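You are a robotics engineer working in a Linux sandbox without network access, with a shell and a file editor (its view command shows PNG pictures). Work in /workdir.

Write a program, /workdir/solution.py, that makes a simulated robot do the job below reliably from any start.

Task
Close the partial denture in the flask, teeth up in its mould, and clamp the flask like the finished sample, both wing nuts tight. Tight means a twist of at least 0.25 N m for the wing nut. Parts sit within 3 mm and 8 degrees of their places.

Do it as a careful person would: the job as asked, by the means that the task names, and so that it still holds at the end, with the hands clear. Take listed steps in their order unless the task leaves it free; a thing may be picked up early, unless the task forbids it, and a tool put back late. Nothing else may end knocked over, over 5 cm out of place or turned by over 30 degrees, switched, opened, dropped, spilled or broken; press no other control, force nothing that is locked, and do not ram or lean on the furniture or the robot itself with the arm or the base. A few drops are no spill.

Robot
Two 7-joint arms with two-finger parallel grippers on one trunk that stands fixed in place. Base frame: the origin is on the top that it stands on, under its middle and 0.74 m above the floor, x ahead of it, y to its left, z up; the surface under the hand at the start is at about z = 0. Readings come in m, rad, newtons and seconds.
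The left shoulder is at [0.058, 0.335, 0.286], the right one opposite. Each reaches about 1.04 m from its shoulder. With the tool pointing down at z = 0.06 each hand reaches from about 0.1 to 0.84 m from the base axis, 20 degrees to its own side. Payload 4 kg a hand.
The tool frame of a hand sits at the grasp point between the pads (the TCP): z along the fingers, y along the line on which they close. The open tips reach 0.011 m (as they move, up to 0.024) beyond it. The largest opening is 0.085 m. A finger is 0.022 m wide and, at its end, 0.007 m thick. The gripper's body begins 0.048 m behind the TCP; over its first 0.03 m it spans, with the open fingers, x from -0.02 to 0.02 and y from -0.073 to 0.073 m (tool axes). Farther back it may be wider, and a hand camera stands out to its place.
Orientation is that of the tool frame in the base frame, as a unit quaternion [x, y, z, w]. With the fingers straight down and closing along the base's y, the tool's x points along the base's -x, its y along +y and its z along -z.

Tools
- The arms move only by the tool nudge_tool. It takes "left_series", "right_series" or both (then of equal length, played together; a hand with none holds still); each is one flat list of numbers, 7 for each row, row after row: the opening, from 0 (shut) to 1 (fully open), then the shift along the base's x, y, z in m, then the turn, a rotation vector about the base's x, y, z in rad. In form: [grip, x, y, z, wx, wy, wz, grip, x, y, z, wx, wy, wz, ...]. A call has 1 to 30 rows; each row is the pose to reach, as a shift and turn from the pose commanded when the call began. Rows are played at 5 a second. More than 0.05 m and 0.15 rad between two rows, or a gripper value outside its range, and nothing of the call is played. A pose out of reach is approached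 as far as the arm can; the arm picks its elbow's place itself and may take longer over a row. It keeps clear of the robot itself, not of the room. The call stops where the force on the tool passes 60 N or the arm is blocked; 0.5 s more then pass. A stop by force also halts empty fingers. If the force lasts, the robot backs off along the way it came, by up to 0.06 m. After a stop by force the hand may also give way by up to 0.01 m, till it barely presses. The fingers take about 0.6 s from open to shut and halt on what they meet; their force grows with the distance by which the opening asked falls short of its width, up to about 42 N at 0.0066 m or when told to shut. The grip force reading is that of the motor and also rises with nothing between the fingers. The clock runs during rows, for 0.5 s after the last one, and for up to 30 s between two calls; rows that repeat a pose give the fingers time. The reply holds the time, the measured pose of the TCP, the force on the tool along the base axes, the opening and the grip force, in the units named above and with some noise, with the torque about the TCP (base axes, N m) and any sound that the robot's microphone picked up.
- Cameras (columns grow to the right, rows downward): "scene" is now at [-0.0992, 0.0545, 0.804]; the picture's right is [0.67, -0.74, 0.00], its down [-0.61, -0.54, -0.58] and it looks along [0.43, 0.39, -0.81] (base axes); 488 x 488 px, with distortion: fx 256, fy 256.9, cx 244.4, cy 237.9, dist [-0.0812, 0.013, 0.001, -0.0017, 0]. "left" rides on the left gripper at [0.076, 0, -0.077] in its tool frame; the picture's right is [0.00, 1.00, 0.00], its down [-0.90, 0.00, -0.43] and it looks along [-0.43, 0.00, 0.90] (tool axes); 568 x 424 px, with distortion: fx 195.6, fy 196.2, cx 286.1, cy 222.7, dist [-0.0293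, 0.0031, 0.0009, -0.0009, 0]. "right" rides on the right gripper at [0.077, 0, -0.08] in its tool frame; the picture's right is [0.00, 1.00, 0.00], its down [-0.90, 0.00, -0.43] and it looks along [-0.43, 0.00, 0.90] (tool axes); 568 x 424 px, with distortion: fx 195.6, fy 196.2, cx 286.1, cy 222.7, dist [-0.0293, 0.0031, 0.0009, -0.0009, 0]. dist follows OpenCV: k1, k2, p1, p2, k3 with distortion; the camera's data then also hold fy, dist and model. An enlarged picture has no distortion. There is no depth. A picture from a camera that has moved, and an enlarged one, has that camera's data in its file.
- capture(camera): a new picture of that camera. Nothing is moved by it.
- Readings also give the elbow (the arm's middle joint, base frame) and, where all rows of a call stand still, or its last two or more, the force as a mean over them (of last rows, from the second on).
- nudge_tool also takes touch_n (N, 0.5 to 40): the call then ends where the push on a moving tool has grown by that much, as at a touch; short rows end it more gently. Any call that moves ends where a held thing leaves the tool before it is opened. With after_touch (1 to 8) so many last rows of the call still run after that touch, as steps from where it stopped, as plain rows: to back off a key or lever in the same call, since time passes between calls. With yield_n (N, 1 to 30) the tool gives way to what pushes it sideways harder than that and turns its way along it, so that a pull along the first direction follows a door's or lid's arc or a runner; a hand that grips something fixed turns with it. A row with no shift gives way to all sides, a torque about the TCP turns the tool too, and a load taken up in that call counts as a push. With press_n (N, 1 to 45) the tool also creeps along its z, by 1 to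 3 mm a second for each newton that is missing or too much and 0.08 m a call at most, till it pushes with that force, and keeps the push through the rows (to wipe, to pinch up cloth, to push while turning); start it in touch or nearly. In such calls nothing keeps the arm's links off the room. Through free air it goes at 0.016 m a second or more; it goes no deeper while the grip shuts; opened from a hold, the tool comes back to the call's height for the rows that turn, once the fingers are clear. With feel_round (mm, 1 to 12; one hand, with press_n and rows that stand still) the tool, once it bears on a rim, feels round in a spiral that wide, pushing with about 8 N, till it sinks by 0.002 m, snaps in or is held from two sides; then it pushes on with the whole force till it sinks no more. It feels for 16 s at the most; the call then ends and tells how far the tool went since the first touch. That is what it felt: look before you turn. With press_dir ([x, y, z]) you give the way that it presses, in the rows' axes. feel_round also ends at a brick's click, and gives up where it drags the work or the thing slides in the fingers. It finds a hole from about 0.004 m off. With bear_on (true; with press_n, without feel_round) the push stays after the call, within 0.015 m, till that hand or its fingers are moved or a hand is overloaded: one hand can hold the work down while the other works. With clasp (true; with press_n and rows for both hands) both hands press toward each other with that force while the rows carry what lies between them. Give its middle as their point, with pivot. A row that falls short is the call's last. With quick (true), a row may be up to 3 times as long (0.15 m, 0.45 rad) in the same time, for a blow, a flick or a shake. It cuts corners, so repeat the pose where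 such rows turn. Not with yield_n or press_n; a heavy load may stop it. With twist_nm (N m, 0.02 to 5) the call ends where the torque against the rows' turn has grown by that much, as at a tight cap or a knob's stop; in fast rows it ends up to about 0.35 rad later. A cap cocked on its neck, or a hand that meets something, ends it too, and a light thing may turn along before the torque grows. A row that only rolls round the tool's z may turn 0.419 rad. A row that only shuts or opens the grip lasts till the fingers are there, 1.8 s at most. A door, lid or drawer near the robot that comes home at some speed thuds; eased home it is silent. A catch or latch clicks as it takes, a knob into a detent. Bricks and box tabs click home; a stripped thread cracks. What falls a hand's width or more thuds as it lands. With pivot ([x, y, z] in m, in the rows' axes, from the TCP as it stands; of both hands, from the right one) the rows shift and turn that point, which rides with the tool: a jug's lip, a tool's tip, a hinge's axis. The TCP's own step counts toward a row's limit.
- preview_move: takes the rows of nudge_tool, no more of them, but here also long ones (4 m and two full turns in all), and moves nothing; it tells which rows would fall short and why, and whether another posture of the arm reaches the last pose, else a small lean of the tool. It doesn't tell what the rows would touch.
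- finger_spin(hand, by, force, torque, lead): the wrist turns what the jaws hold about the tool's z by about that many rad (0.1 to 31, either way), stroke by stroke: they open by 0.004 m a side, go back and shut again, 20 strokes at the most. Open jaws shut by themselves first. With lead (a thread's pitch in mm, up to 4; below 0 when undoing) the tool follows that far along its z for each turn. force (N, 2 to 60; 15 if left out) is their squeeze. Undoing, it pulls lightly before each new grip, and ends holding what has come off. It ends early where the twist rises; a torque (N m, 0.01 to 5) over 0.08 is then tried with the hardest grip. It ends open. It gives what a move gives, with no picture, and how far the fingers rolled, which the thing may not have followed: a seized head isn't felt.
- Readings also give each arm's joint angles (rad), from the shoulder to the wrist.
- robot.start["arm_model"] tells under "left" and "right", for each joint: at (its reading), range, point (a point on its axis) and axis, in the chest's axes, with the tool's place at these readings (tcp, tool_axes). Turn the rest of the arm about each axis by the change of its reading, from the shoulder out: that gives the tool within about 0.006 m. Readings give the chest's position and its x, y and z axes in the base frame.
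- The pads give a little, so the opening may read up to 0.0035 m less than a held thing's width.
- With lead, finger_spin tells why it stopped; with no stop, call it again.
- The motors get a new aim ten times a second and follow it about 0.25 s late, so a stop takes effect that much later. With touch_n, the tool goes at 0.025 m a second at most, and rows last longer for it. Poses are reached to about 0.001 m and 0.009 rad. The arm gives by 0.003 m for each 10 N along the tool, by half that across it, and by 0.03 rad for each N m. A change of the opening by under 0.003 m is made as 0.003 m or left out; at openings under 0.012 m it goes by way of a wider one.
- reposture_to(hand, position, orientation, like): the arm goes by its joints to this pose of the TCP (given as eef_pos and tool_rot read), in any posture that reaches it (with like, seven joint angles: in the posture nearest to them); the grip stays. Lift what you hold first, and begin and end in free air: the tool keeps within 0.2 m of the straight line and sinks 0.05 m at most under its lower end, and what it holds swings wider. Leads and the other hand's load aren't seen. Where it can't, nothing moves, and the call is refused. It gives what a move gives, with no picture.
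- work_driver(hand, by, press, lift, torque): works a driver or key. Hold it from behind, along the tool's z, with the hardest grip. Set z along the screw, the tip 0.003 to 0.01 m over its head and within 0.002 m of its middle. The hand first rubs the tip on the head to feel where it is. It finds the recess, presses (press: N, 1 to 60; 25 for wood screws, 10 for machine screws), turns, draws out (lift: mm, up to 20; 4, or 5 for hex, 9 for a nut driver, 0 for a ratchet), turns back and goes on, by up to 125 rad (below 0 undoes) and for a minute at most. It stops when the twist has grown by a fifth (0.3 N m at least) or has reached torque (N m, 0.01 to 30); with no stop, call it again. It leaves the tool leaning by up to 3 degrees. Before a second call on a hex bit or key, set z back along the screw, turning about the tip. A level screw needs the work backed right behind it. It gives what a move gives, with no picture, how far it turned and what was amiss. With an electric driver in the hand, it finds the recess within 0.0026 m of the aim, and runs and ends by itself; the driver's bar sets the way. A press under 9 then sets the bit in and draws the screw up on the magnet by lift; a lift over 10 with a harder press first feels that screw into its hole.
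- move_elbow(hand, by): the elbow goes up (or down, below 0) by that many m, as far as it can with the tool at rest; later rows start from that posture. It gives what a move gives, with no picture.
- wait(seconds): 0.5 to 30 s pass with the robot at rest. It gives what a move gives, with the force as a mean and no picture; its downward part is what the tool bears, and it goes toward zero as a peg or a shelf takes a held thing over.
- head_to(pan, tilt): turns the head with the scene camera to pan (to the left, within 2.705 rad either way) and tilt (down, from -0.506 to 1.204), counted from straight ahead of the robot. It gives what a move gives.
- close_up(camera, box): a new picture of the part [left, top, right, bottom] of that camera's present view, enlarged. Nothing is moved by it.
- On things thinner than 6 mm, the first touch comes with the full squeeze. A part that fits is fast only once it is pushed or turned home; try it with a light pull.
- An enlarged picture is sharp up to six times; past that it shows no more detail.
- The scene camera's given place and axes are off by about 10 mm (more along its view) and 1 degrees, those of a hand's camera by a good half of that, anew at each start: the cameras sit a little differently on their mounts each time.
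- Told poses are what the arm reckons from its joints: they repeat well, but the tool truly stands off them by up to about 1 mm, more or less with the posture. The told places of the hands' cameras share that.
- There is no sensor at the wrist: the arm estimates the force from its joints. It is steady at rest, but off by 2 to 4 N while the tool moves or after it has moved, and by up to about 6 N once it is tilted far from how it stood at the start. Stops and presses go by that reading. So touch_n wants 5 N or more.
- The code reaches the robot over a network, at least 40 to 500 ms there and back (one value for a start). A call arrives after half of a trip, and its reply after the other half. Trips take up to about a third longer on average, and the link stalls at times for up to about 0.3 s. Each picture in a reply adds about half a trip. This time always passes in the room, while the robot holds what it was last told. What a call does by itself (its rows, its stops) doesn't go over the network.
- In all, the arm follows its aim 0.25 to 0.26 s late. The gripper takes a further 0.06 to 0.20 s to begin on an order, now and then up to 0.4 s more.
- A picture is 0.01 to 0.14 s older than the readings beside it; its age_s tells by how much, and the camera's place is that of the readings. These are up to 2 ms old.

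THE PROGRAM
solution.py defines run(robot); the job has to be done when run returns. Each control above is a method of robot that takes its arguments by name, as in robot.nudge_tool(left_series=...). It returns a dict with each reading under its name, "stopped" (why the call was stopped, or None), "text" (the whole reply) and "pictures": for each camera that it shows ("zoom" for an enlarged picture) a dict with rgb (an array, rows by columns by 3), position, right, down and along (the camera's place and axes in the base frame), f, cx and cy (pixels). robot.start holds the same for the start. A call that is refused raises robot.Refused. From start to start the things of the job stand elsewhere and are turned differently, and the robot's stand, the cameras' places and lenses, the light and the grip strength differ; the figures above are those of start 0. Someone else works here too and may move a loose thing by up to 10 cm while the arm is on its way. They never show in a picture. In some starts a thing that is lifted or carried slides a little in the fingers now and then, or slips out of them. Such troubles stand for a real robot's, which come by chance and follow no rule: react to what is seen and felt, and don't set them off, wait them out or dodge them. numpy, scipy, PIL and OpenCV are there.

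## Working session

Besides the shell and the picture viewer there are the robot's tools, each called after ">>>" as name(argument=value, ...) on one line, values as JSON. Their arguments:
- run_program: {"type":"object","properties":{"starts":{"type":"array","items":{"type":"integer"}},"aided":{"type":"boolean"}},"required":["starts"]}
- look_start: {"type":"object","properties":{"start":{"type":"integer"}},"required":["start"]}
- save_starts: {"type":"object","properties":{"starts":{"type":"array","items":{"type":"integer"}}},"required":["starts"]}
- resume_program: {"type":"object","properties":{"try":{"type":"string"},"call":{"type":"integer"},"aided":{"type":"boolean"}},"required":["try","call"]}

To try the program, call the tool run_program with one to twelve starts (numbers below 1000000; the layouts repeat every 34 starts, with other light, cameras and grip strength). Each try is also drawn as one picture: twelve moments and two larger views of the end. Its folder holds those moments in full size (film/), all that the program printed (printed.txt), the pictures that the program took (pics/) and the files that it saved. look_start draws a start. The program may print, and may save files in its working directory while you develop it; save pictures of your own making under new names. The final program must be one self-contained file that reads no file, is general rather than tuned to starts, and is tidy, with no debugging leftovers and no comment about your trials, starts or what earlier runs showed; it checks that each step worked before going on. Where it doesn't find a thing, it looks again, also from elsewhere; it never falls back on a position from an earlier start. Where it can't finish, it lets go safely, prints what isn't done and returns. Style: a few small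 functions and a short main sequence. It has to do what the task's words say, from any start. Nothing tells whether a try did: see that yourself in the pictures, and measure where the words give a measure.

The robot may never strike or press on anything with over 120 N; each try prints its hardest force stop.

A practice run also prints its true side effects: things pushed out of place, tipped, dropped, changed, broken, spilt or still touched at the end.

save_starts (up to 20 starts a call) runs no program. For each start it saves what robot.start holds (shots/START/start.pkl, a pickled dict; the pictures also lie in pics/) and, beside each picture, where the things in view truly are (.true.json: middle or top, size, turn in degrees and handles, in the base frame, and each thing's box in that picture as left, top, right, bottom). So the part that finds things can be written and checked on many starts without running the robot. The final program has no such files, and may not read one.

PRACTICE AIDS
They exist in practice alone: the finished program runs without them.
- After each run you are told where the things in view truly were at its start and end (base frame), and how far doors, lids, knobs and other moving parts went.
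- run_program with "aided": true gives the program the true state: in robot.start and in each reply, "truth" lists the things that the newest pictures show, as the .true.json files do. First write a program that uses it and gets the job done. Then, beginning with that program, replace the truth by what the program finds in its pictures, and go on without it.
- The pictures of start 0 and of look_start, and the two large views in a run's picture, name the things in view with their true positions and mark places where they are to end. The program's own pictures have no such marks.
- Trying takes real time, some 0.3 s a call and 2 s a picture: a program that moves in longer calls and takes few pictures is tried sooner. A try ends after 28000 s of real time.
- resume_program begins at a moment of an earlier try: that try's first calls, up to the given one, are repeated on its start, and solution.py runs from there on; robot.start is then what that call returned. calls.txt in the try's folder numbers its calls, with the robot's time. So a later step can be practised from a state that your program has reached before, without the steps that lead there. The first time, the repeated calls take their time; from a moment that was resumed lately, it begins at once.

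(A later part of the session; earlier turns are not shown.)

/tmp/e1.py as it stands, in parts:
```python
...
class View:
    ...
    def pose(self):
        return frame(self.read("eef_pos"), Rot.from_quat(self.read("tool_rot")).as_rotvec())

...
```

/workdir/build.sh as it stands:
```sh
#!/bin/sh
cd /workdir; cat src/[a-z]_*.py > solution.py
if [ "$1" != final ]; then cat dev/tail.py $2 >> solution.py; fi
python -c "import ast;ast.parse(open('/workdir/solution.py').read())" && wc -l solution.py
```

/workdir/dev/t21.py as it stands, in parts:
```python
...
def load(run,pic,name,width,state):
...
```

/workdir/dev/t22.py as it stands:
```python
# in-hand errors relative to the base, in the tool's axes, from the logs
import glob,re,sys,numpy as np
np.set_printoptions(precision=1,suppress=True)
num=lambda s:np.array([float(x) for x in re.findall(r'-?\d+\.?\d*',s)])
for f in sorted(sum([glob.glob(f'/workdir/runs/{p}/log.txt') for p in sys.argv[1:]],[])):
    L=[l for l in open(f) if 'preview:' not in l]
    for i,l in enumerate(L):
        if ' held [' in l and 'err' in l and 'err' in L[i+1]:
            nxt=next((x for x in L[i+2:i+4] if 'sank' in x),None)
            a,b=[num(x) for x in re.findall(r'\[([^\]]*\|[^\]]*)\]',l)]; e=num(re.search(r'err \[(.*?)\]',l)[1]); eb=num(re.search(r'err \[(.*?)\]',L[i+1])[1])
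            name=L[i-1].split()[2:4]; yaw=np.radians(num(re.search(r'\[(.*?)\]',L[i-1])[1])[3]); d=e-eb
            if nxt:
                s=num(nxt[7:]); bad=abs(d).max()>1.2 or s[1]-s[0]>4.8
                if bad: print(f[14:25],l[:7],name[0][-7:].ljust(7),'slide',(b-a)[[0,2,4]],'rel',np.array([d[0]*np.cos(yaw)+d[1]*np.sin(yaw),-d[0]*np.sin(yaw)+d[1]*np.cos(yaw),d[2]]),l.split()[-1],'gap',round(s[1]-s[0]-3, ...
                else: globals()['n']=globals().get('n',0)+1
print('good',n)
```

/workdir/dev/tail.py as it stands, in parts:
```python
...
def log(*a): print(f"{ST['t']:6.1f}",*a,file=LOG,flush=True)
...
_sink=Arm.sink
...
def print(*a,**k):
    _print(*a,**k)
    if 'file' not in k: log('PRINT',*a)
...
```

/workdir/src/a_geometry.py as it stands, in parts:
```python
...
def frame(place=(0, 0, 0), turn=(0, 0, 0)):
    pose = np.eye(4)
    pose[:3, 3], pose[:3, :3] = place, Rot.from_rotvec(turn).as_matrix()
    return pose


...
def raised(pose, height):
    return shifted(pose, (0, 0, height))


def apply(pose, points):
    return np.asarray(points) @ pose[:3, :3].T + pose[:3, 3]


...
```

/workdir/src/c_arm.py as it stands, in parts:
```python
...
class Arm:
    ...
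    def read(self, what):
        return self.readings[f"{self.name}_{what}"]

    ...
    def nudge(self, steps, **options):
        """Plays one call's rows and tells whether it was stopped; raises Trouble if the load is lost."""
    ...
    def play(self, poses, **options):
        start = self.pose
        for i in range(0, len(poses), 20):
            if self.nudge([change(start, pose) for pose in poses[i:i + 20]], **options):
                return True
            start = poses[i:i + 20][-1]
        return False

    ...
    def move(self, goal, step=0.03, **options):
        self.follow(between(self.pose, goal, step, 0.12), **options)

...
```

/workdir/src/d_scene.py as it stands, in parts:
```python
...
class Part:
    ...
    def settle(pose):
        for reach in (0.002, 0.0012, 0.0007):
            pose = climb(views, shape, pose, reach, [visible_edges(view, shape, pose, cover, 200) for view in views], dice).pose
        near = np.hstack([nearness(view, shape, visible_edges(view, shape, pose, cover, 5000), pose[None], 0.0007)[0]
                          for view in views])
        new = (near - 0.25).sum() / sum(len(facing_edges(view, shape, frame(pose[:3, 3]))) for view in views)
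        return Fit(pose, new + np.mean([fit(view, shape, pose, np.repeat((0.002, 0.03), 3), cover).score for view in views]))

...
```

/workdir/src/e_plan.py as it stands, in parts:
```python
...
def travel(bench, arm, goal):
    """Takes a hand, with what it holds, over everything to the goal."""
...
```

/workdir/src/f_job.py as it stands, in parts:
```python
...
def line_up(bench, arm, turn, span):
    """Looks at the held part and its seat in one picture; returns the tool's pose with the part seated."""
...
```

View /tmp/m.png

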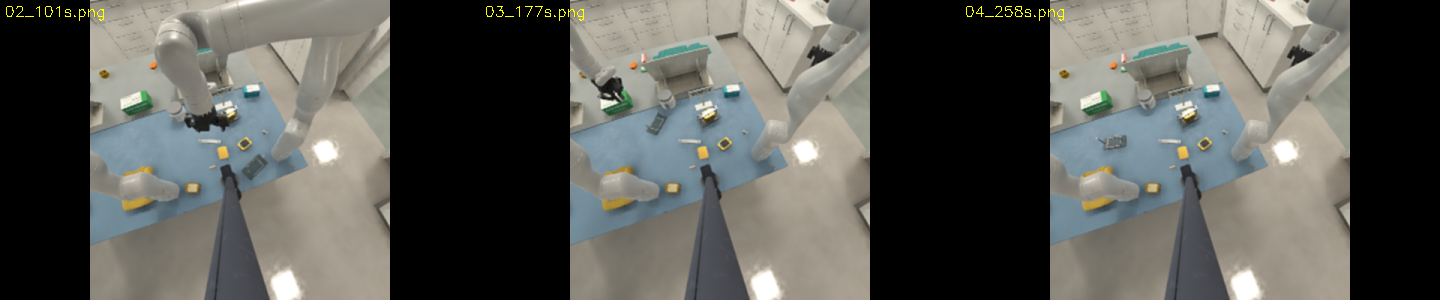

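```bash
cd /workdir && grep -v "STATE\|preview" runs/040_start10/log.txt | sed -n '/MOVE denture/,/MOVE flask ring/p' | grep "o0\|MOVE\|PRINT\|sank\|held" | cut -c1-135 | sed -n '1,14p;38,60p'; grep MOUNT runs/040_start{10,20}/log.txt; python dev/t22.py '040*' | tail -32
```

```text
runs/040_start10/log.txt:  25.4 MOUNT left 0.8 [-0.4 -0.1  2.1 -4.5  2.4 -3.5]
runs/040_start20/log.txt:  25.3 MOUNT left 0.79 [ 0.3 -1.4 -0.7  2.9 -1.3 -5.1]
runs/040_start20/log.txt:  55.6 MOUNT right 0.82 [ 0.   1.4  4.8  7.4  5.3 -1.2]
040_start3/  227.6  lask    slide [ 0.2 -0.2 -0.2] rel [0.1 0.1 0.6] 0 gap 5.2
040_start3/  428.9  sure    slide [0.8 0.1 1.1] rel [0.7 0.5 2.4] 0 gap 16.5
040_start3/  522.0  wing    slide [0.9 0.1 0.2] rel [0.1 0.7 0.1] 0 gap 9.6
040_start30  390.7  sure    slide [ 0.1 -0.2 -0.1] rel [-0.3 -0.2  0.9] 0 gap 10.4
040_start31  232.9  denture slide [ 0.3  0.  -0.9] rel [-0.4 -0.2 -0.2] 1 gap 2.9
040_start31  531.2  lask    slide [ 0.5  3.2 -0.7] rel [-0.  -0.6  0.4] 0 gap 4.2
040_start31  595.2  sure    slide [0.3 0.  0.6] rel [0.7 0.  1.4] 1 gap 1.2
040_start31  780.3  wing    slide [-0.1  0.  -0.3] rel [-0.4 -0.1 -0.5] 0 gap 8.9
040_start31 1134.8  wing    slide [-0.1  2.3  0.3] rel [ 1.  -1.2 -0.6] 0 gap 8.8
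040_start43  134.2  ask     slide [0.1 0.  0. ] rel [ 0.9 -0.1  0.9] 0 gap 3.7
040_start43  143.3  ask     slide [ 0.1 -0.1  0. ] rel [1.2 0.6 0.8] 0 gap 3.5
040_start43  152.2  ask     slide [ 0.1 -0.1  0.1] rel [1.2 0.2 0.6] 0 gap 3.5
040_start43  300.5  ask     slide [0.1 0.  0.1] rel [-0.2  0.4 -0.5] 0 gap 8.3
040_start43  408.1  lask    slide [0. 0. 0.] rel [-0.4  0.6 -0.5] 1 gap 4.7
040_start43  417.4  lask    slide [ 0.   0.  -0.2] rel [-0.3  0.3  0. ] 0 gap 5.1
040_start43  426.9  lask    slide [ 0.   0.  -0.3] rel [-0.1  0.1 -0.3] 0 gap 3.8
040_start43  513.0  sure    slide [ 0.7 -0.2 -0.1] rel [ 0.4 -0.  -0.1] 0 gap 22.3
040_start43  581.3  wing    slide [ 0.   0.  -0.1] rel [-0.7 -0.1  0.3] 0 gap 9.2
040_start5/  141.7  ask     slide [ 0.2 -0.1 -0.1] rel [-1.2  0.6  0.8] 0 gap 3.3
040_start5/  396.2  wing    slide [ 0.   0.  -0.1] rel [ 0.2  0.4 -0.4] 0 gap 9.7
040_start5/  406.2  wing    slide [ 0.   0.  -0.1] rel [ 0.5 -0.3 -0.1] 0 gap 8.1
040_start5/  631.2  wing    slide [0.  0.  0.2] rel [1.1 0.3 0.2] 1 gap 9.7
040_start5/  641.7  wing    slide [-0.3  0.   0.3] rel [ 1.4 -0.1 -0.5] 1 gap 9.2
040_start54  523.8  sure    slide [ 0.2 -0.1 -0.2] rel [-1.6 -0.8 -0.1] 0 gap -0.7
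040_start8/  200.9  ask     slide [ 0.  -0.1  0. ] rel [0.1 0.4 0.7] 0 gap 3.6
040_start8/  209.5  ask     slide [ 0.  -0.1 -0.3] rel [-0.3  0.3  0.1] 0 gap 3.6
040_start8/  321.8  denture slide [ 0.2  0.  -0.7] rel [-0.1  0.4  0.4] 0 gap 2.7
040_start8/  443.7  lask    slide [ 0.1 -0.1  0. ] rel [-0.6  0.1  0.1] 0 gap 4.3
040_start8/  477.6  sure    slide [ 0.4 -0.1  0.1] rel [ 0.5  0.2 -0.1] 0 gap 23.3
040_start8/  547.1  wing    slide [0.  0.  0.1] rel [-0.4  0.7 -0.1] 0 gap 9.3
040_start8/  768.5  wing    slide [0.  0.  0.2] rel [-0.6 -0.4  0.1] 0 gap 9.6
good 39
```

```bash
cd /workdir && cat dev/t22.py; grep -n "MOVE" runs/040_start10/log.txt | cut -c1-120 | head -8; awk '$1>150 && $1<190 || $1>221 && $1<275' runs/040_start10/log.txt | grep "o0\|MOVE\|PRINT\|sank\|held\|lead" | cut -c1-140 | head -44
```

```text
# in-hand errors relative to the base, in the tool's axes, from the logs
import glob,re,sys,numpy as np
np.set_printoptions(precision=1,suppress=True)
num=lambda s:np.array([float(x) for x in re.findall(r'-?\d+\.?\d*',s)])
for f in sorted(sum([glob.glob(f'/workdir/runs/{p}/log.txt') for p in sys.argv[1:]],[])):
    L=[l for l in open(f) if 'preview:' not in l]
    for i,l in enumerate(L):
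        if ' held [' in l and 'err' in l and 'err' in L[i+1]:
            nxt=next((x for x in L[i+2:i+4] if 'sank' in x),None)
            a,b=[num(x) for x in re.findall(r'\[([^\]]*\|[^\]]*)\]',l)]; e=num(re.search(r'err \[(.*?)\]',l)[1]); eb=num(re.search(r'err \[(.*?)\]',L[i+1])[1])
            name=L[i-1].split()[2:4]; yaw=np.radians(num(re.search(r'\[(.*?)\]',L[i-1])[1])[3]); d=e-eb
            if nxt:
                s=num(nxt[7:]); bad=abs(d).max()>1.2 or s[1]-s[0]>4.8
                if bad: print(f[14:25],l[:7],name[0][-7:].ljust(7),'slide',(b-a)[[0,2,4]],'rel',np.array([d[0]*np.cos(yaw)+d[1]*np.sin(yaw),-d[0]*np.sin(yaw)+d[1]*np.cos(yaw),d[2]]),l.split()[-1],'gap',round(s[1]-s[0]-3,1))
                else: globals()['n']=globals().get('n',0)+1
print('good',n)
20:  44.0 MOVE clamp left relay w80 r0.34 tw-7 lean-0 -> r0.42 tw19 [369.4 591.3 0.0 | 60.0 0.0 0.0] (real 111s, preview
28:  98.3 MOVE lower flask half left seat w56 r0.50 tw-50 lean-0 -> r0.40 tw19 [370.0 590.6 11.8 | 59.3 -0.3 -0.0] (real
47: 136.9 MOVE denture left seat w10 r0.36 tw-12 lean-0 -> r0.41 tw19 [370.3 589.2 30.1 | 59.5 0.0 0.0] (real 191s, prev
91: 229.0 MOVE denture left seat w10 r0.38 tw9 lean-0 -> r0.41 tw19 [370.2 589.3 30.1 | 59.4 0.0 0.0] (real 302s, previe
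120: 281.1 MOVE flask ring left seat w56 r0.54 tw-17 lean-0 -> r0.40 tw19 [370.4 589.2 33.8 | 59.3 0.0 0.0] (real 362s, 
137: 314.8 MOVE flask lid left seat w56 r0.42 tw-72 lean-0 -> r0.40 tw20 [370.7 588.7 51.8 | -120.6 0.0 0.0] (real 400s,
153: 355.4 MOVE pressure bar left seat w22 r0.28 tw88 lean-0 -> r0.40 tw20 [369.9 589.3 66.8 | 59.4 -0.3 -0.0] (real 441
169: 389.7 MOVE wing nut left setup w40 r0.49 tw-144 lean-20 -> r0.59 tw-129 [517.3 458.4 2.7 | 0.0 0.0 20.0] (real 478s
 150.2   o009 denture 0.61 [173.3 667.2 0.0 | 58.8 -0.0 0.0] err [ 0.3 -1.8 -0.3] yaw -0 tilt 0
 155.8   o010 denture 0.54 [371.4 588.2 112.0 | 59.3 -1.9 -0.2] err [ 0.3 -2.  -0.4] yaw -1 tilt 0
 155.8      held [-6.0 -0.1 33.0 | 0.2 -0.3 -179.8] -> [-5.9 -0.3 33.1 | 0.7 -0.1 -179.8] err [ 0.2 -2.   0. ] yaw -1 tilt 0
 155.8   o010 ask half 0.83 [370.4 589.3 12.0 | 59.5 -0.0 -0.0] err [ 1.4 -1.7 -0. ] yaw -0 tilt 0
 164.1   o011 denture 0.60 [371.9 588.1 38.3 | 59.8 -1.6 -0.2] err [ 0.8 -2.   0. ] yaw -0 tilt 0
 164.1      held [-6.0 -0.1 33.0 | 0.2 -0.3 -179.8] -> [-5.7 -0.2 33.1 | 0.1 0.4 -179.7] err [ 0.8 -2.   0.3] yaw -0 tilt 0
 164.1   o011 ask half 0.82 [370.2 589.3 11.9 | 59.5 -0.0 -0.0] err [ 1.2 -1.7 -0.1] yaw -1 tilt 0
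 169.0   sank 5.6 of 12.8 True [0.8, 0.3, 2.1]
 170.6   sank 0.3 of 7.2 True [0.1, -0.4, 0.8]
 172.9   o012 denture 0.58 [370.9 587.9 38.4 | 59.3 -1.2 0.0] err [ 0.8 -2.3  0.1] yaw -1 tilt 1
 172.9      held [-6.0 -0.1 33.0 | 0.2 -0.3 -179.8] -> [-5.6 -0.2 33.2 | 0.3 0.9 -179.8] err [ 0.8 -2.2  0.3] yaw -1 tilt 1
 172.9   o012 ask half 0.83 [370.3 589.1 12.0 | 59.5 -0.0 -0.0] err [ 1.3 -1.9 -0. ] yaw -0 tilt 0
 177.9   sank 6.4 of 12.9 True [1.0, 0.5, 1.0]
 179.5   sank 0.0 of 6.5 True [0.8, 1.7, 0.9]
 183.0   o013 denture 0.58 [371.7 588.1 38.8 | 59.6 -0.4 -0.3] err [ 0.6 -2.   0.5] yaw -0 tilt 2
 183.0      held [-6.0 -0.1 33.0 | 0.2 -0.3 -179.8] -> [-5.9 -0.2 33.0 | 0.3 -0.3 -179.9] err [ 0.6 -2.   0.9] yaw -0 tilt 2
 183.0   o013 ask half 0.80 [370.3 589.5 12.1 | 59.5 0.0 -0.0] err [ 1.3 -1.5  0.1] yaw 0 tilt 0
 187.8   sank 4.8 of 12.0 True [0.4, 1.4, 2.0]
 189.4   sank 0.2 of 7.2 True [0.3, 1.3, 1.7]
 226.2   sank 11.3 of 13.5 True [-0.2, 0.8, 0.9]
 229.0 MOVE denture left seat w10 r0.38 tw9 lean-0 -> r0.41 tw19 [370.2 589.3 30.1 | 59.4 0.0 0.0] (real 302s, previews 22)
 232.0   o017 denture 0.74 [296.1 613.7 0.0 | 61.4 -0.0 0.0] err [ 1.1 -1.3 -0.3] yaw 0 tilt 0
 232.0      lead denture 0.83 err [ 1.1 -1.3 -0.3] yaw 0 tilt 0
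 240.7   o018 denture 0.64 [297.6 612.7 0.0 | 61.3 -0.2 -0.0] err [ 0.6 -1.4 -0.3] yaw 0 tilt 0
 245.7   o019 denture 0.60 [371.2 588.6 111.3 | 59.4 -1.5 0.1] err [ 0.1 -1.6  0. ] yaw 0 tilt 0
 245.7      held [-4.5 -0.1 32.8 | 0.3 0.3 -179.6] -> [-4.3 -0.1 33.0 | 0.2 1.4 -179.6] err [ 0.1 -1.5  0.2] yaw 0 tilt 0
 245.7   o019 ask half 0.82 [370.4 589.5 12.1 | 59.4 -0.0 -0.0] err [ 1.4 -1.5  0.1] yaw 0 tilt 0
 251.6   o020 denture 0.63 [371.2 587.9 39.0 | 60.0 -0.1 -0.0] err [ 0.2 -2.1 -0.3] yaw -0 tilt 1
 251.6      held [-4.5 -0.1 32.8 | 0.3 0.3 -179.6] -> [-4.3 -0.1 32.9 | 0.1 1.2 -179.6] err [ 0.2 -2.1 -0. ] yaw -0 tilt 1
 251.6   o020 ask half 0.82 [370.3 589.3 12.2 | 59.5 -0.0 -0.0] err [ 1.3 -1.7  0.2] yaw 0 tilt 0
 256.5   sank 4.9 of 11.7 True [0.1, 0.7, 0.4]
 258.0   sank 0.2 of 6.8 True [0.3, 0.1, 0.4]
 261.5   o021 denture 0.63 [371.4 587.8 39.6 | 59.5 -0.9 -0.2] err [ 0.4 -1.3  0.3] yaw -1 tilt 1
 261.5      held [-4.5 -0.1 32.8 | 0.3 0.3 -179.6] -> [-4.3 -0.1 33.0 | 0.1 1.4 -179.6] err [ 0.4 -1.3  0.6] yaw -1 tilt 1
 261.5   o021 ask half 0.81 [370.3 589.3 12.1 | 59.4 -0.0 -0.0] err [ 1.3 -1.7  0.1] yaw 0 tilt 0
 266.5   sank 5.5 of 11.6 True [0.3, 0.5, 2.6]
 268.1   sank 0.1 of 6.1 True [-0.5, 0.8, 2.3]
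 271.6   o022 denture 0.64 [371.7 589.1 38.9 | 59.4 -1.0 -0.2] err [ 0.6 -2.  -0.4] yaw -1 tilt 1
 271.6      held [-4.5 -0.1 32.8 | 0.3 0.3 -179.6] -> [-4.2 -0.1 33.0 | 0.1 1.6 -179.6] err [ 0.6 -2.  -0.2] yaw -1 tilt 1
 271.6   o022 ask half 0.83 [370.3 589.4 12.1 | 59.4 -0.0 -0.0] err [ 0.3 -1.6  0.1] yaw 0 tilt 0
```

```bash
cd /workdir && grep -B1 "MOVE denture" runs/040_start10/log.txt runs/040_start20/log.txt | grep STATE | cut -c1-60; cat > dev/x_grid.py <<'E'

class Done(Exception): pass
def put_in_place(bench, arm, goal):
    part, hover = arm.load, arm.load.kind.hover
    turn = inv(part.seat) @ goal
    travel(bench, arm, raised(goal @ arm.grip.pose, 0.112 - goal[2, 3]))
    tool = line_up(bench, arm, turn, 0.012)
    arm.move(raised(tool, arm.pose[2, 3] - tool[2, 3]))
    arm.move(raised(tool, hover), step=0.006, touch_n=10)
    arm.settle(raised(tool, hover))
    tool = line_up(bench, arm, turn, 0.003)
    for y in (-1.6,-.8,0,.8,1.6):
        row=[]
        for x in (-1.6,-.8,0,.8,1.6):
            T=tool@frame((x/1e3,y/1e3,0)); arm.play([raised(T,.006)]*2); arm.settle(raised(T,.006)); _sink(arm,arm.pose[2,3]-T[2,3]+.002,5)
            e=apply(inv(tool),arm.pose[:3,3])*1e3; row.append(f'({e[0]:4.1f},{e[1]:4.1f}) {-e[2]:4.1f}'); arm.play([raised(arm.pose,.007)]*2)
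        log('GRID',' | '.join(row))
    arm.settle(raised(tool, hover)); t2=line_up(bench, arm, turn, 0.003); log('GRID again',apply(inv(tool),t2[:3,3])*1e3)
    for x,y in ((1.5,1.5),(-1.5,1.5),(0,-2)):
        T=t2@frame((x/1e3,y/1e3,0)); arm.settle(raised(T,.006)); _sink(arm,arm.pose[2,3]-T[2,3]+.002,5); t=ST['t']
        arm.nudge(np.zeros((2,6)),press_n=8,feel_round=3); log('GRID feel',x,y,apply(inv(t2),arm.pose[:3,3])*1e3,round(ST['t']-t,1),arm.read('wrist_force'))
        arm.play([raised(arm.pose,.009)]*2); arm.settle(raised(t2, hover)); t2=line_up(bench, arm, turn, 0.003); log('GRID again',apply(inv(tool),t2[:3,3])*1e3)
    raise Done
_run2=run
def run(robot):
    try: _run2(robot)
    except Done: pass
E
./build.sh dev dev/x_grid.py
```

```text
runs/040_start10/log.txt- 136.9 STATE 86
runs/040_start10/log.txt- 229.0 STATE 156
runs/040_start20/log.txt- 479.2 STATE 288
runs/040_start20/log.txt- 522.9 STATE 319
runs/040_start20/log.txt- 564.5 STATE 350
runs/040_start20/log.txt- 622.8 STATE 394
runs/040_start20/log.txt- 672.2 STATE 431
runs/040_start20/log.txt- 730.4 STATE 476
1978 solution.py
```

```bash
cd /workdir && echo "040_start10 86" > dev/resume.txt
```

```text
(no output)
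```

>>> resume_program(try="040_start10", call=86, aided=true)

```text
start 10: the program ran to its end; ended at 367 s after 160 calls; force stops 0; side effects: wj flask denture is still touched; picture: runs/041_start10/film.png
truly, at the start (base frame, m): flask clamp middle [0.284, 0.552, 0.047], turned -143.0 degrees; lower flask half middle [0.504, 0.569, 0.016], turned -22.0 degrees; partial denture middle [0.172, 0.67, 0.008], turned 59.0 degrees; flask ring middle [0.409, 0.748, 0.012], turned -148.0 degrees; flask lid middle [0.474, 0.306, 0.008], turned -76.0 degrees; pressure bar middle [0.332, 0.37, 0.005], turned 96.0 degrees; wing nut middle [0.407, 0.492, 0.009], turned 135.0 degrees; wing nut middle [0.498, 0.723, 0.009], turned -19.0 degrees; folded yellow t-shirt middle [0.352, -0.105, 0.031], turned 91.0 degrees; folded yellow t-shirt middle [0.349, -0.109, 0.01], turned 89.0 degrees; finished sample middle [0.104, 0.52, 0.049], turned 105.0 degrees
truly, at the end (base frame, m): flask clamp middle [0.369, 0.591, 0.047], turned -120.0 degrees; lower flask half middle [0.368, 0.591, 0.028], turned 60.0 degrees; partial denture middle [0.37, 0.588, 0.046], turned 60.0 degrees; flask ring middle [0.409, 0.748, 0.012], turned -148.0 degrees; flask lid middle [0.474, 0.306, 0.008], turned -76.0 degrees; pressure bar middle [0.332, 0.37, 0.005], turned 96.0 degrees; wing nut middle [0.407, 0.492, 0.009], turned 135.0 degrees; wing nut middle [0.498, 0.723, 0.009], turned -19.0 degrees; finished sample middle [0.104, 0.52, 0.049], turned 105.0 degrees; sample sign middle [-0.011, 0.52, 0.081], turned 90.0 degrees; gauze box middle [-0.046, 0.74, 0.03], turned 81.0 degrees
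```

```bash
cd /workdir && grep "GRID\|held\|reply\|rror" runs/041_start10/log.txt | cut -c1-260
```

```text
 155.8      held [-5.2 0.0 32.4 | 0.2 -0.7 179.8] -> [-4.7 -0.1 32.5 | 0.3 0.5 179.9] err [ 0.7 -0.9 -0.2] yaw -1 tilt 1
 164.2      held [-5.2 0.0 32.4 | 0.2 -0.7 179.8] -> [-5.1 -0.0 32.4 | -0.0 -0.5 179.9] err [ 0.5 -1.3  0.4] yaw -0 tilt 1
 192.1 GRID (-1.4,-1.3)  3.7 | ( 0.3,-1.4)  0.8 | ( 0.2,-1.3)  0.7 | ( 0.9,-2.0)  0.8 | ( 1.5,-1.5)  0.8
 222.7 GRID (-1.0,-1.4)  3.6 | (-0.6,-1.3)  3.2 | (-0.2,-0.5)  4.9 | ( 1.0,-1.0)  1.6 | ( 1.3,-0.6)  4.6
 253.3 GRID (-0.6, 0.5)  5.5 | (-1.0, 0.6)  5.5 | ( 0.5,-0.9)  1.4 | ( 0.7,-1.0)  1.7 | ( 1.8,-0.3)  4.6
 278.9 GRID (-1.5, 0.9)  5.6 | (-0.9, 1.4)  5.4 | (-0.2, 0.5)  5.4 | ( 1.1, 1.3)  5.4 | ( 1.7,-0.1)  4.4
 305.7 GRID (-1.7, 2.0)  5.4 | ( 0.1, 2.6)  5.4 | ( 0.4, 1.7)  5.1 | ( 0.9, 0.9)  4.7 | ( 1.5, 1.3)  4.4
 306.8      held [-5.2 0.0 32.4 | 0.2 -0.7 179.8] -> [-5.0 0.0 32.5 | 0.4 0.0 179.7] err [ 1.  -1.4  0.3] yaw -1 tilt 3
 306.8 GRID again [ 0.3  0.2 -0. ]
 323.9     reply nudge_tool ['the left tool went since the first touch: [-0.0014, 0.0019, -0.0038]', 'stopped in row 2 (left hand): it sank and bears again, or is held from two sides; the commanded pose is now the measured one']
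 323.9 GRID feel 1.5 1.5 [ 2.5 -0.6 -0.9] 12.3 [0.2, 0.5, 0.9]
 327.4      held [-5.2 0.0 32.4 | 0.2 -0.7 179.8] -> [-5.2 -0.2 32.3 | 0.7 -1.0 179.9] err [ 0.5 -1.3  0.4] yaw -1 tilt 1
 327.4 GRID again [1.3 0.1 0. ]
 344.6     reply nudge_tool ['the left tool went since the first touch: [-0.0024, 0.0013, -0.0021]', 'stopped in row 2 (left hand): it sank and bears again, or is held from two sides; the commanded pose is now the measured one']
 344.6 GRID feel -1.5 1.5 [-0.6 -0.3 -3. ] 12.4 [0.7, 0.6, 1.7]
 348.2      held [-5.2 0.0 32.4 | 0.2 -0.7 179.8] -> [-6.1 -0.2 32.7 | -0.3 -4.6 179.9] err [ 1.5 -1.1  0.3] yaw 0 tilt 5
 348.2 GRID again [-1.4  0.6 -0.7]
 362.8     reply nudge_tool ['the left tool went since the first touch: [-0.0019, 0.0005, 0.0001]', 'stopped in row 2 (left hand): it sank and bears again, or is held from two sides; the commanded pose is now the measured one']
 362.8 GRID feel 0 -2 [-0.1 -4.  -1.2] 9.7 [0.6, 1.2, 1.5]
 366.3      held [-5.2 0.0 32.4 | 0.2 -0.7 179.8] -> [-5.0 -0.2 32.4 | -0.1 -1.0 179.8] err [ 1.3 -0.3  1. ] yaw -0 tilt 0
 366.3 GRID again [-1.  -0.8  0. ]
```

```bash
cd /workdir && grep " o0" runs/041_start10/log.txt | cut -c1-130 | head -7; python - <<'E'
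import cv2,glob
f=sorted(glob.glob('/workdir/runs/041_start10/o0*.jpg')); print(f)
a=cv2.imread(f[3]); print(a.shape)
P=sorted(glob.glob('/workdir/runs/041_start10/pics/*.png')); print(len(P),[p[-22:] for p in P[:8]])
cv2.imwrite('/tmp/m.png',cv2.resize(a,None,fx=2,fy=2,interpolation=cv2.INTER_CUBIC))
E
```

```text
 141.5   o008 denture 0.75 [172.2 667.7 0.0 | 59.0 -0.0 0.0] err [ 0.2 -2.3 -0.3] yaw -0 tilt 0
 150.2   o009 denture 0.64 [172.8 666.9 0.0 | 58.3 0.0 -0.0] err [-0.2 -2.1 -0.3] yaw 0 tilt 0
 155.8   o010 denture 0.61 [371.8 588.2 110.8 | 59.5 -1.9 -0.6] err [ 0.7 -1.  -0.5] yaw -0 tilt 1
 155.8   o010 ask half 0.82 [370.4 589.6 12.0 | 59.5 -0.0 -0.0] err [ 1.4 -1.5  0. ] yaw -0 tilt 0
 164.2   o011 denture 0.63 [371.6 587.7 39.4 | 59.7 -0.1 -0.2] err [ 0.5 -1.3  0.1] yaw -0 tilt 1
 164.2   o011 ask half 0.83 [370.2 589.4 12.0 | 59.5 -0.0 -0.0] err [ 1.2 -1.6  0. ] yaw -0 tilt 0
 306.8   o012 denture 0.59 [371.1 587.6 38.2 | 59.2 -0.7 -0.3] err [ 1.  -1.5 -0.1] yaw -1 tilt 3
['/workdir/runs/041_start10/o008.jpg', '/workdir/runs/041_start10/o009.jpg', '/workdir/runs/041_start10/o010.jpg', '/workdir/runs/041_start10/o011.jpg', '/workdir/runs/041_start10/o012.jpg', '/workdir/runs/041_start10/o013.jpg', '/workdir/runs/041_start10/o014.jpg', '/workdir/runs/041_start10/o015.jpg']
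(421, 568, 3)
9 ['rt10/pics/104_zoom.png', 'rt10/pics/110_zoom.png', 'rt10/pics/117_zoom.png', 'rt10/pics/121_zoom.png', 'rt10/pics/127_zoom.png', 'rt10/pics/254_zoom.png', 'rt10/pics/264_zoom.png', 'rt10/pics/273_zoom.png']
```

View /tmp/m.png

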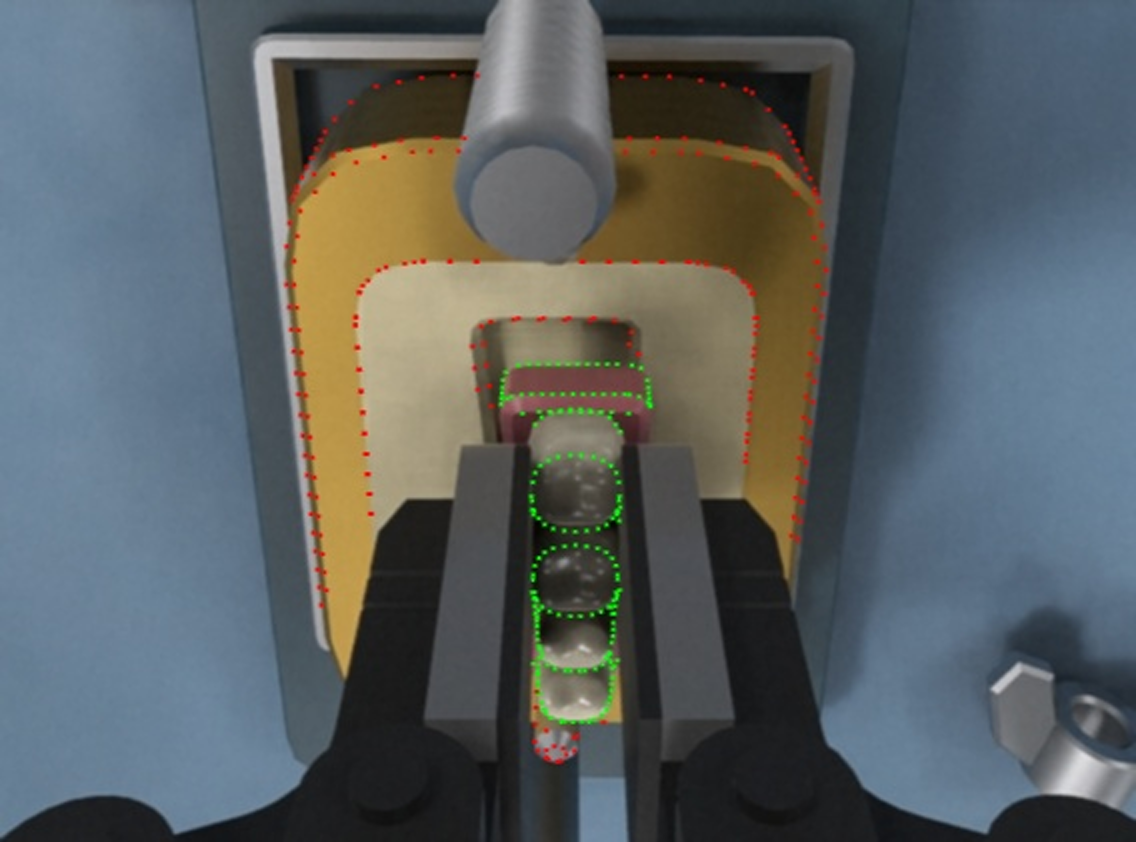

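```bash
cd /workdir && wc -l src/*.py && cat src/c_arm.py
```

```text
  257 src/a_geometry.py
  186 src/b_vision.py
  196 src/c_arm.py
  391 src/d_scene.py
  350 src/e_plan.py
  446 src/f_job.py
 1826 total


# ---------------------------------------------------------------- the arms

UPPER_ARM, FOREARM, HAND = 0.421, 0.314, 0.309      # the hand reaches from the wrist's centre to the TCP
WIDEST = 0.085


def between(a, b, step, swing):
    """Poses on the straight way from a to b, b included."""
    by = change(a, b)
    count = int(max(norm(by[:3]) / step, norm(by[3:]) / swing)) + 1
    return [changed(a, by * i / count) for i in range(1, count + 1)]


class Arm:
    def __init__(self, robot, name):
        self.robot, self.name = robot, name
        self.note(robot.start)
        self.lens = robot.start["pictures"][name]
        self.size = np.array(self.lens["rgb"].shape[1::-1])
        self.mount, self.mount_error, self.calibrated = inv(self.pose) @ told_camera(self.lens), np.zeros(6), False
        self.model = {key: np.array(value) for key, value in robot.start["arm_model"][name].items()}
        self.chest = frame(robot.start["chest position"])
        self.column = self.model["point"][0, :2]
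        self.side = np.sign(self.column[1])
        self.opening = WIDEST
        self.load = self.grip = self.first_grip = None

    def call(self, control, **arguments):
        try:
            reply = getattr(self.robot, control)(**arguments)
        except self.robot.Refused as refusal:
            raise Trouble(f"{control} was refused ({refusal})") from refusal
        if f"{self.name}_width" in reply:
            self.note(reply)
        return reply

    def note(self, readings):
        self.readings = readings
        self.pose = frame(self.read("eef_pos"), Rot.from_quat(self.read("tool_rot")).as_rotvec())

    def read(self, what):
        return self.readings[f"{self.name}_{what}"]

    @property
    def width(self):
        return self.read("width")

    @property
    def joints(self):
        return np.array(self.read("joint angles"))

    @property
    def twist(self):
        return self.wound(self.pose, self.joints)

    def wound(self, pose, joints):
        """The tool's twist, not wrapped but counted as the last joint counts."""
        near = -self.side * joints[6]
        return near + wrap(self.polar(pose)[3] - near)

    def series(self, steps):
        return {f"{self.name}_series": [float(v) for step in steps for v in (self.opening / WIDEST, *step)]}

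    def nudge(self, steps, **options):
        """Plays one call's rows and tells whether it was stopped; raises Trouble if the load is lost."""
        stopped = self.call("nudge_tool", **self.series(steps), **options)["stopped"]
        if self.load and self.width < self.grip.width - 0.005:
            part, self.load = self.load, None
            part.pose, part.seen = self.pose @ inv(self.grip.pose), False
            raise Trouble(f"the {part.kind.name} slipped out of the fingers")
        return stopped

    def play(self, poses, **options):
        start = self.pose
        for i in range(0, len(poses), 20):
            if self.nudge([change(start, pose) for pose in poses[i:i + 20]], **options):
                return True
            start = poses[i:i + 20][-1]
        return False

    def follow(self, poses, **options):
        """Goes through the poses, and raises Trouble unless it arrives."""
        stopped = self.play(poses + poses[-1:], **options)
        gap = change(self.pose, poses[-1])
        if stopped or norm(gap[:3]) > 0.005 or norm(gap[3:]) > 0.04:
            raise (Blocked if stopped else Trouble)(f"the {self.name} hand was held up on its way")

    def move(self, goal, step=0.03, **options):
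        self.follow(between(self.pose, goal, step, 0.12), **options)

    def settle(self, goal):
        for _ in range(2):
            gap = change(self.pose, goal)
            if norm(gap[:3]) > 0.0004 or norm(gap[3:]) > 0.008:
                self.move(goal)

    def sink(self, depth, touch=6, step=0.003):
        """Goes straight down, until it touches something at the latest."""
        return self.play(between(self.pose, raised(self.pose, -depth), step, 1), touch_n=touch)

    def roll(self, angle, rise=0.0, rest=0, **options):
        """Turns the tool, which points down, about its own axis."""
        count = int(abs(angle) / 0.41) + 1
        shares = np.minimum(np.arange(1, count + rest + 1) / count, 1)
        return self.nudge(shares[:, None] * (0, 0, rise, 0, 0, angle), **options)

    def jaws(self, opening):
        self.opening = min(opening, WIDEST)
        self.nudge(np.zeros((2, 6)))

    def picture(self, box):
        view = View(self, self.call("close_up", camera=self.name, box=[float(v) for v in box])["pictures"]["zoom"])
        self.pose = view.tool       # which is newer than the last readings
        return view

    def look(self, points, margin=12):
        """An enlarged picture of the place where these points are."""
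        seen, lens, size = apply(inv(self.pose @ changed(self.mount, self.mount_error)), points), self.lens, self.size
        pixels = np.clip((lens["cx"], lens["cy"]) + lens["f"] * seen[:, :2] / np.maximum(seen[:, 2:], 0.01), 0, size)
        half = size * min(0.5, max(1 / 12, *((np.ptp(pixels, axis=0) / 2 + margin) / size)))
        middle = np.clip((pixels.min(0) + pixels.max(0)) / 2, half, size - half)
        return self.picture(np.r_[middle - half, middle + half])

    def calibrate(self):
        views = []
        for opening in (0.05, 0.02):
            self.jaws(opening)
            views.append(self.look(apply(self.pose, pad_edges(opening)[0]), margin=30))
        self.jaws(WIDEST)
        self.calibrated = find_mount(self, views) > 0.5

    def polar(self, pose):
        """The wrist's radius and bearing about the column, the TCP's height, the tool's twist and lean."""
        x, y = apply(pose, (0, 0, -HAND))[:2] - self.column
        bearing = np.arctan2(y, x)
        return np.array([np.hypot(x, y), bearing, pose[2, 3], wrap(heading(pose) - bearing - np.pi), leaning(pose)])

    def pose_at(self, radius, bearing, height, twist, lean):
        turn = down((0, 0, 0), bearing + np.pi + twist, lean)
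        x, y = self.column + radius * np.array([np.cos(bearing), np.sin(bearing)]) + HAND * turn[:2, 2]
        return shifted(turn, (x, y, height))

    def station(self, degrees, radius=0.35, twist=90):
        """A pose high over the table, for looking round or for waiting."""
        return self.pose_at(radius, self.side * np.radians(degrees), 0.33, self.side * np.radians(twist), 0)

    def posture(self, pose):
        """The joint angles for this pose with the elbow at its highest."""
        x, y, z = apply(inv(self.chest) @ pose, (0, 0, -HAND)) - (*self.column, 0)
        reach, bearing = norm((x, y, z)), np.arctan2(y, x)
        upper, fore = (np.arccos(z / reach) + sign * np.arccos(min(1, (reach ** 2 + a ** 2 - b ** 2) / (2 * reach * a)))
                       for sign, a, b in ((-1, UPPER_ARM, FOREARM), (1, FOREARM, UPPER_ARM)))
        m = frame(turn=(0, -fore, 0)) @ flat(0, 0, -bearing) @ pose @ HALF_TURN
        return np.array([-self.side * bearing, upper, 0, fore - upper, self.side * np.arctan2(m[1, 2], m[0, 2]),
                         np.arccos(np.clip(m[2, 2], -1, 1)), self.side * np.arctan2(m[2, 1], -m[2, 0])])

    def foresee(self, joints, path):
        """Joint angles and elbow heights along a path, for the least motion of the joints."""
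        model, result = self.model, []
        tool = frame(model["tcp"], Rot.from_matrix(model["tool_axes"].T).as_rotvec())
        for pose in path:
            for _ in range(2):
                turns = Rot.from_rotvec(model["axis"] * (joints - model["at"])[:, None]).as_matrix()
                link, points, axes = self.chest.copy(), np.zeros((7, 3)), np.zeros((7, 3))
                for i, (turn, point) in enumerate(zip(turns, model["point"])):
                    points[i], axes[i] = apply(link, point), link[:3, :3] @ model["axis"][i]
                    link[:3] = np.c_[link[:3, :3] @ turn, apply(link, point - turn @ point)]
                jacobian = np.c_[np.cross(axes, (link @ tool)[:3, 3] - points), axes]
                joints = joints + jacobian @ np.linalg.solve(jacobian.T @ jacobian + 1e-4 * np.eye(6), change(link @ tool, pose))
            result.append(np.r_[joints, points[3, 2]])
        return np.array(result)

    def raise_elbow(self):
        """Brings the elbow back up if it has swung out to a side."""
        _, bearing, _, _, lean = self.polar(self.pose)
        if abs(lean) < 0.15 and abs((self.read("elbow")[:2] - self.column) @ (-np.sin(bearing), np.cos(bearing))) > 0.14:
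            self.call("move_elbow", hand=self.name, by=0.3)

    def reposture(self, goal):
        self.call("reposture_to", hand=self.name, position=goal[:3, 3].tolist(),
                  orientation=Rot.from_matrix(goal[:3, :3]).as_quat().tolist(), like=self.posture(goal).tolist())

    def reaches(self, *paths):
        """Whether the arm can follow these paths one after the other."""
        steps = [np.zeros(6)]
        for pose in (path[i] for path in paths for i in np.unique(np.linspace(0, len(path) - 1, 15).astype(int))):
            step = change(self.pose, pose)
            axis = unit(step[3:])
            step[3:] += 2 * np.pi * axis * round((steps[-1][3:] - step[3:]) @ axis / (2 * np.pi))
            steps.append(step)
        try:
            return "every row is in reach" in self.robot.preview_move(**self.series(steps[1:]))["text"]
        except self.robot.Refused:
            return False
```

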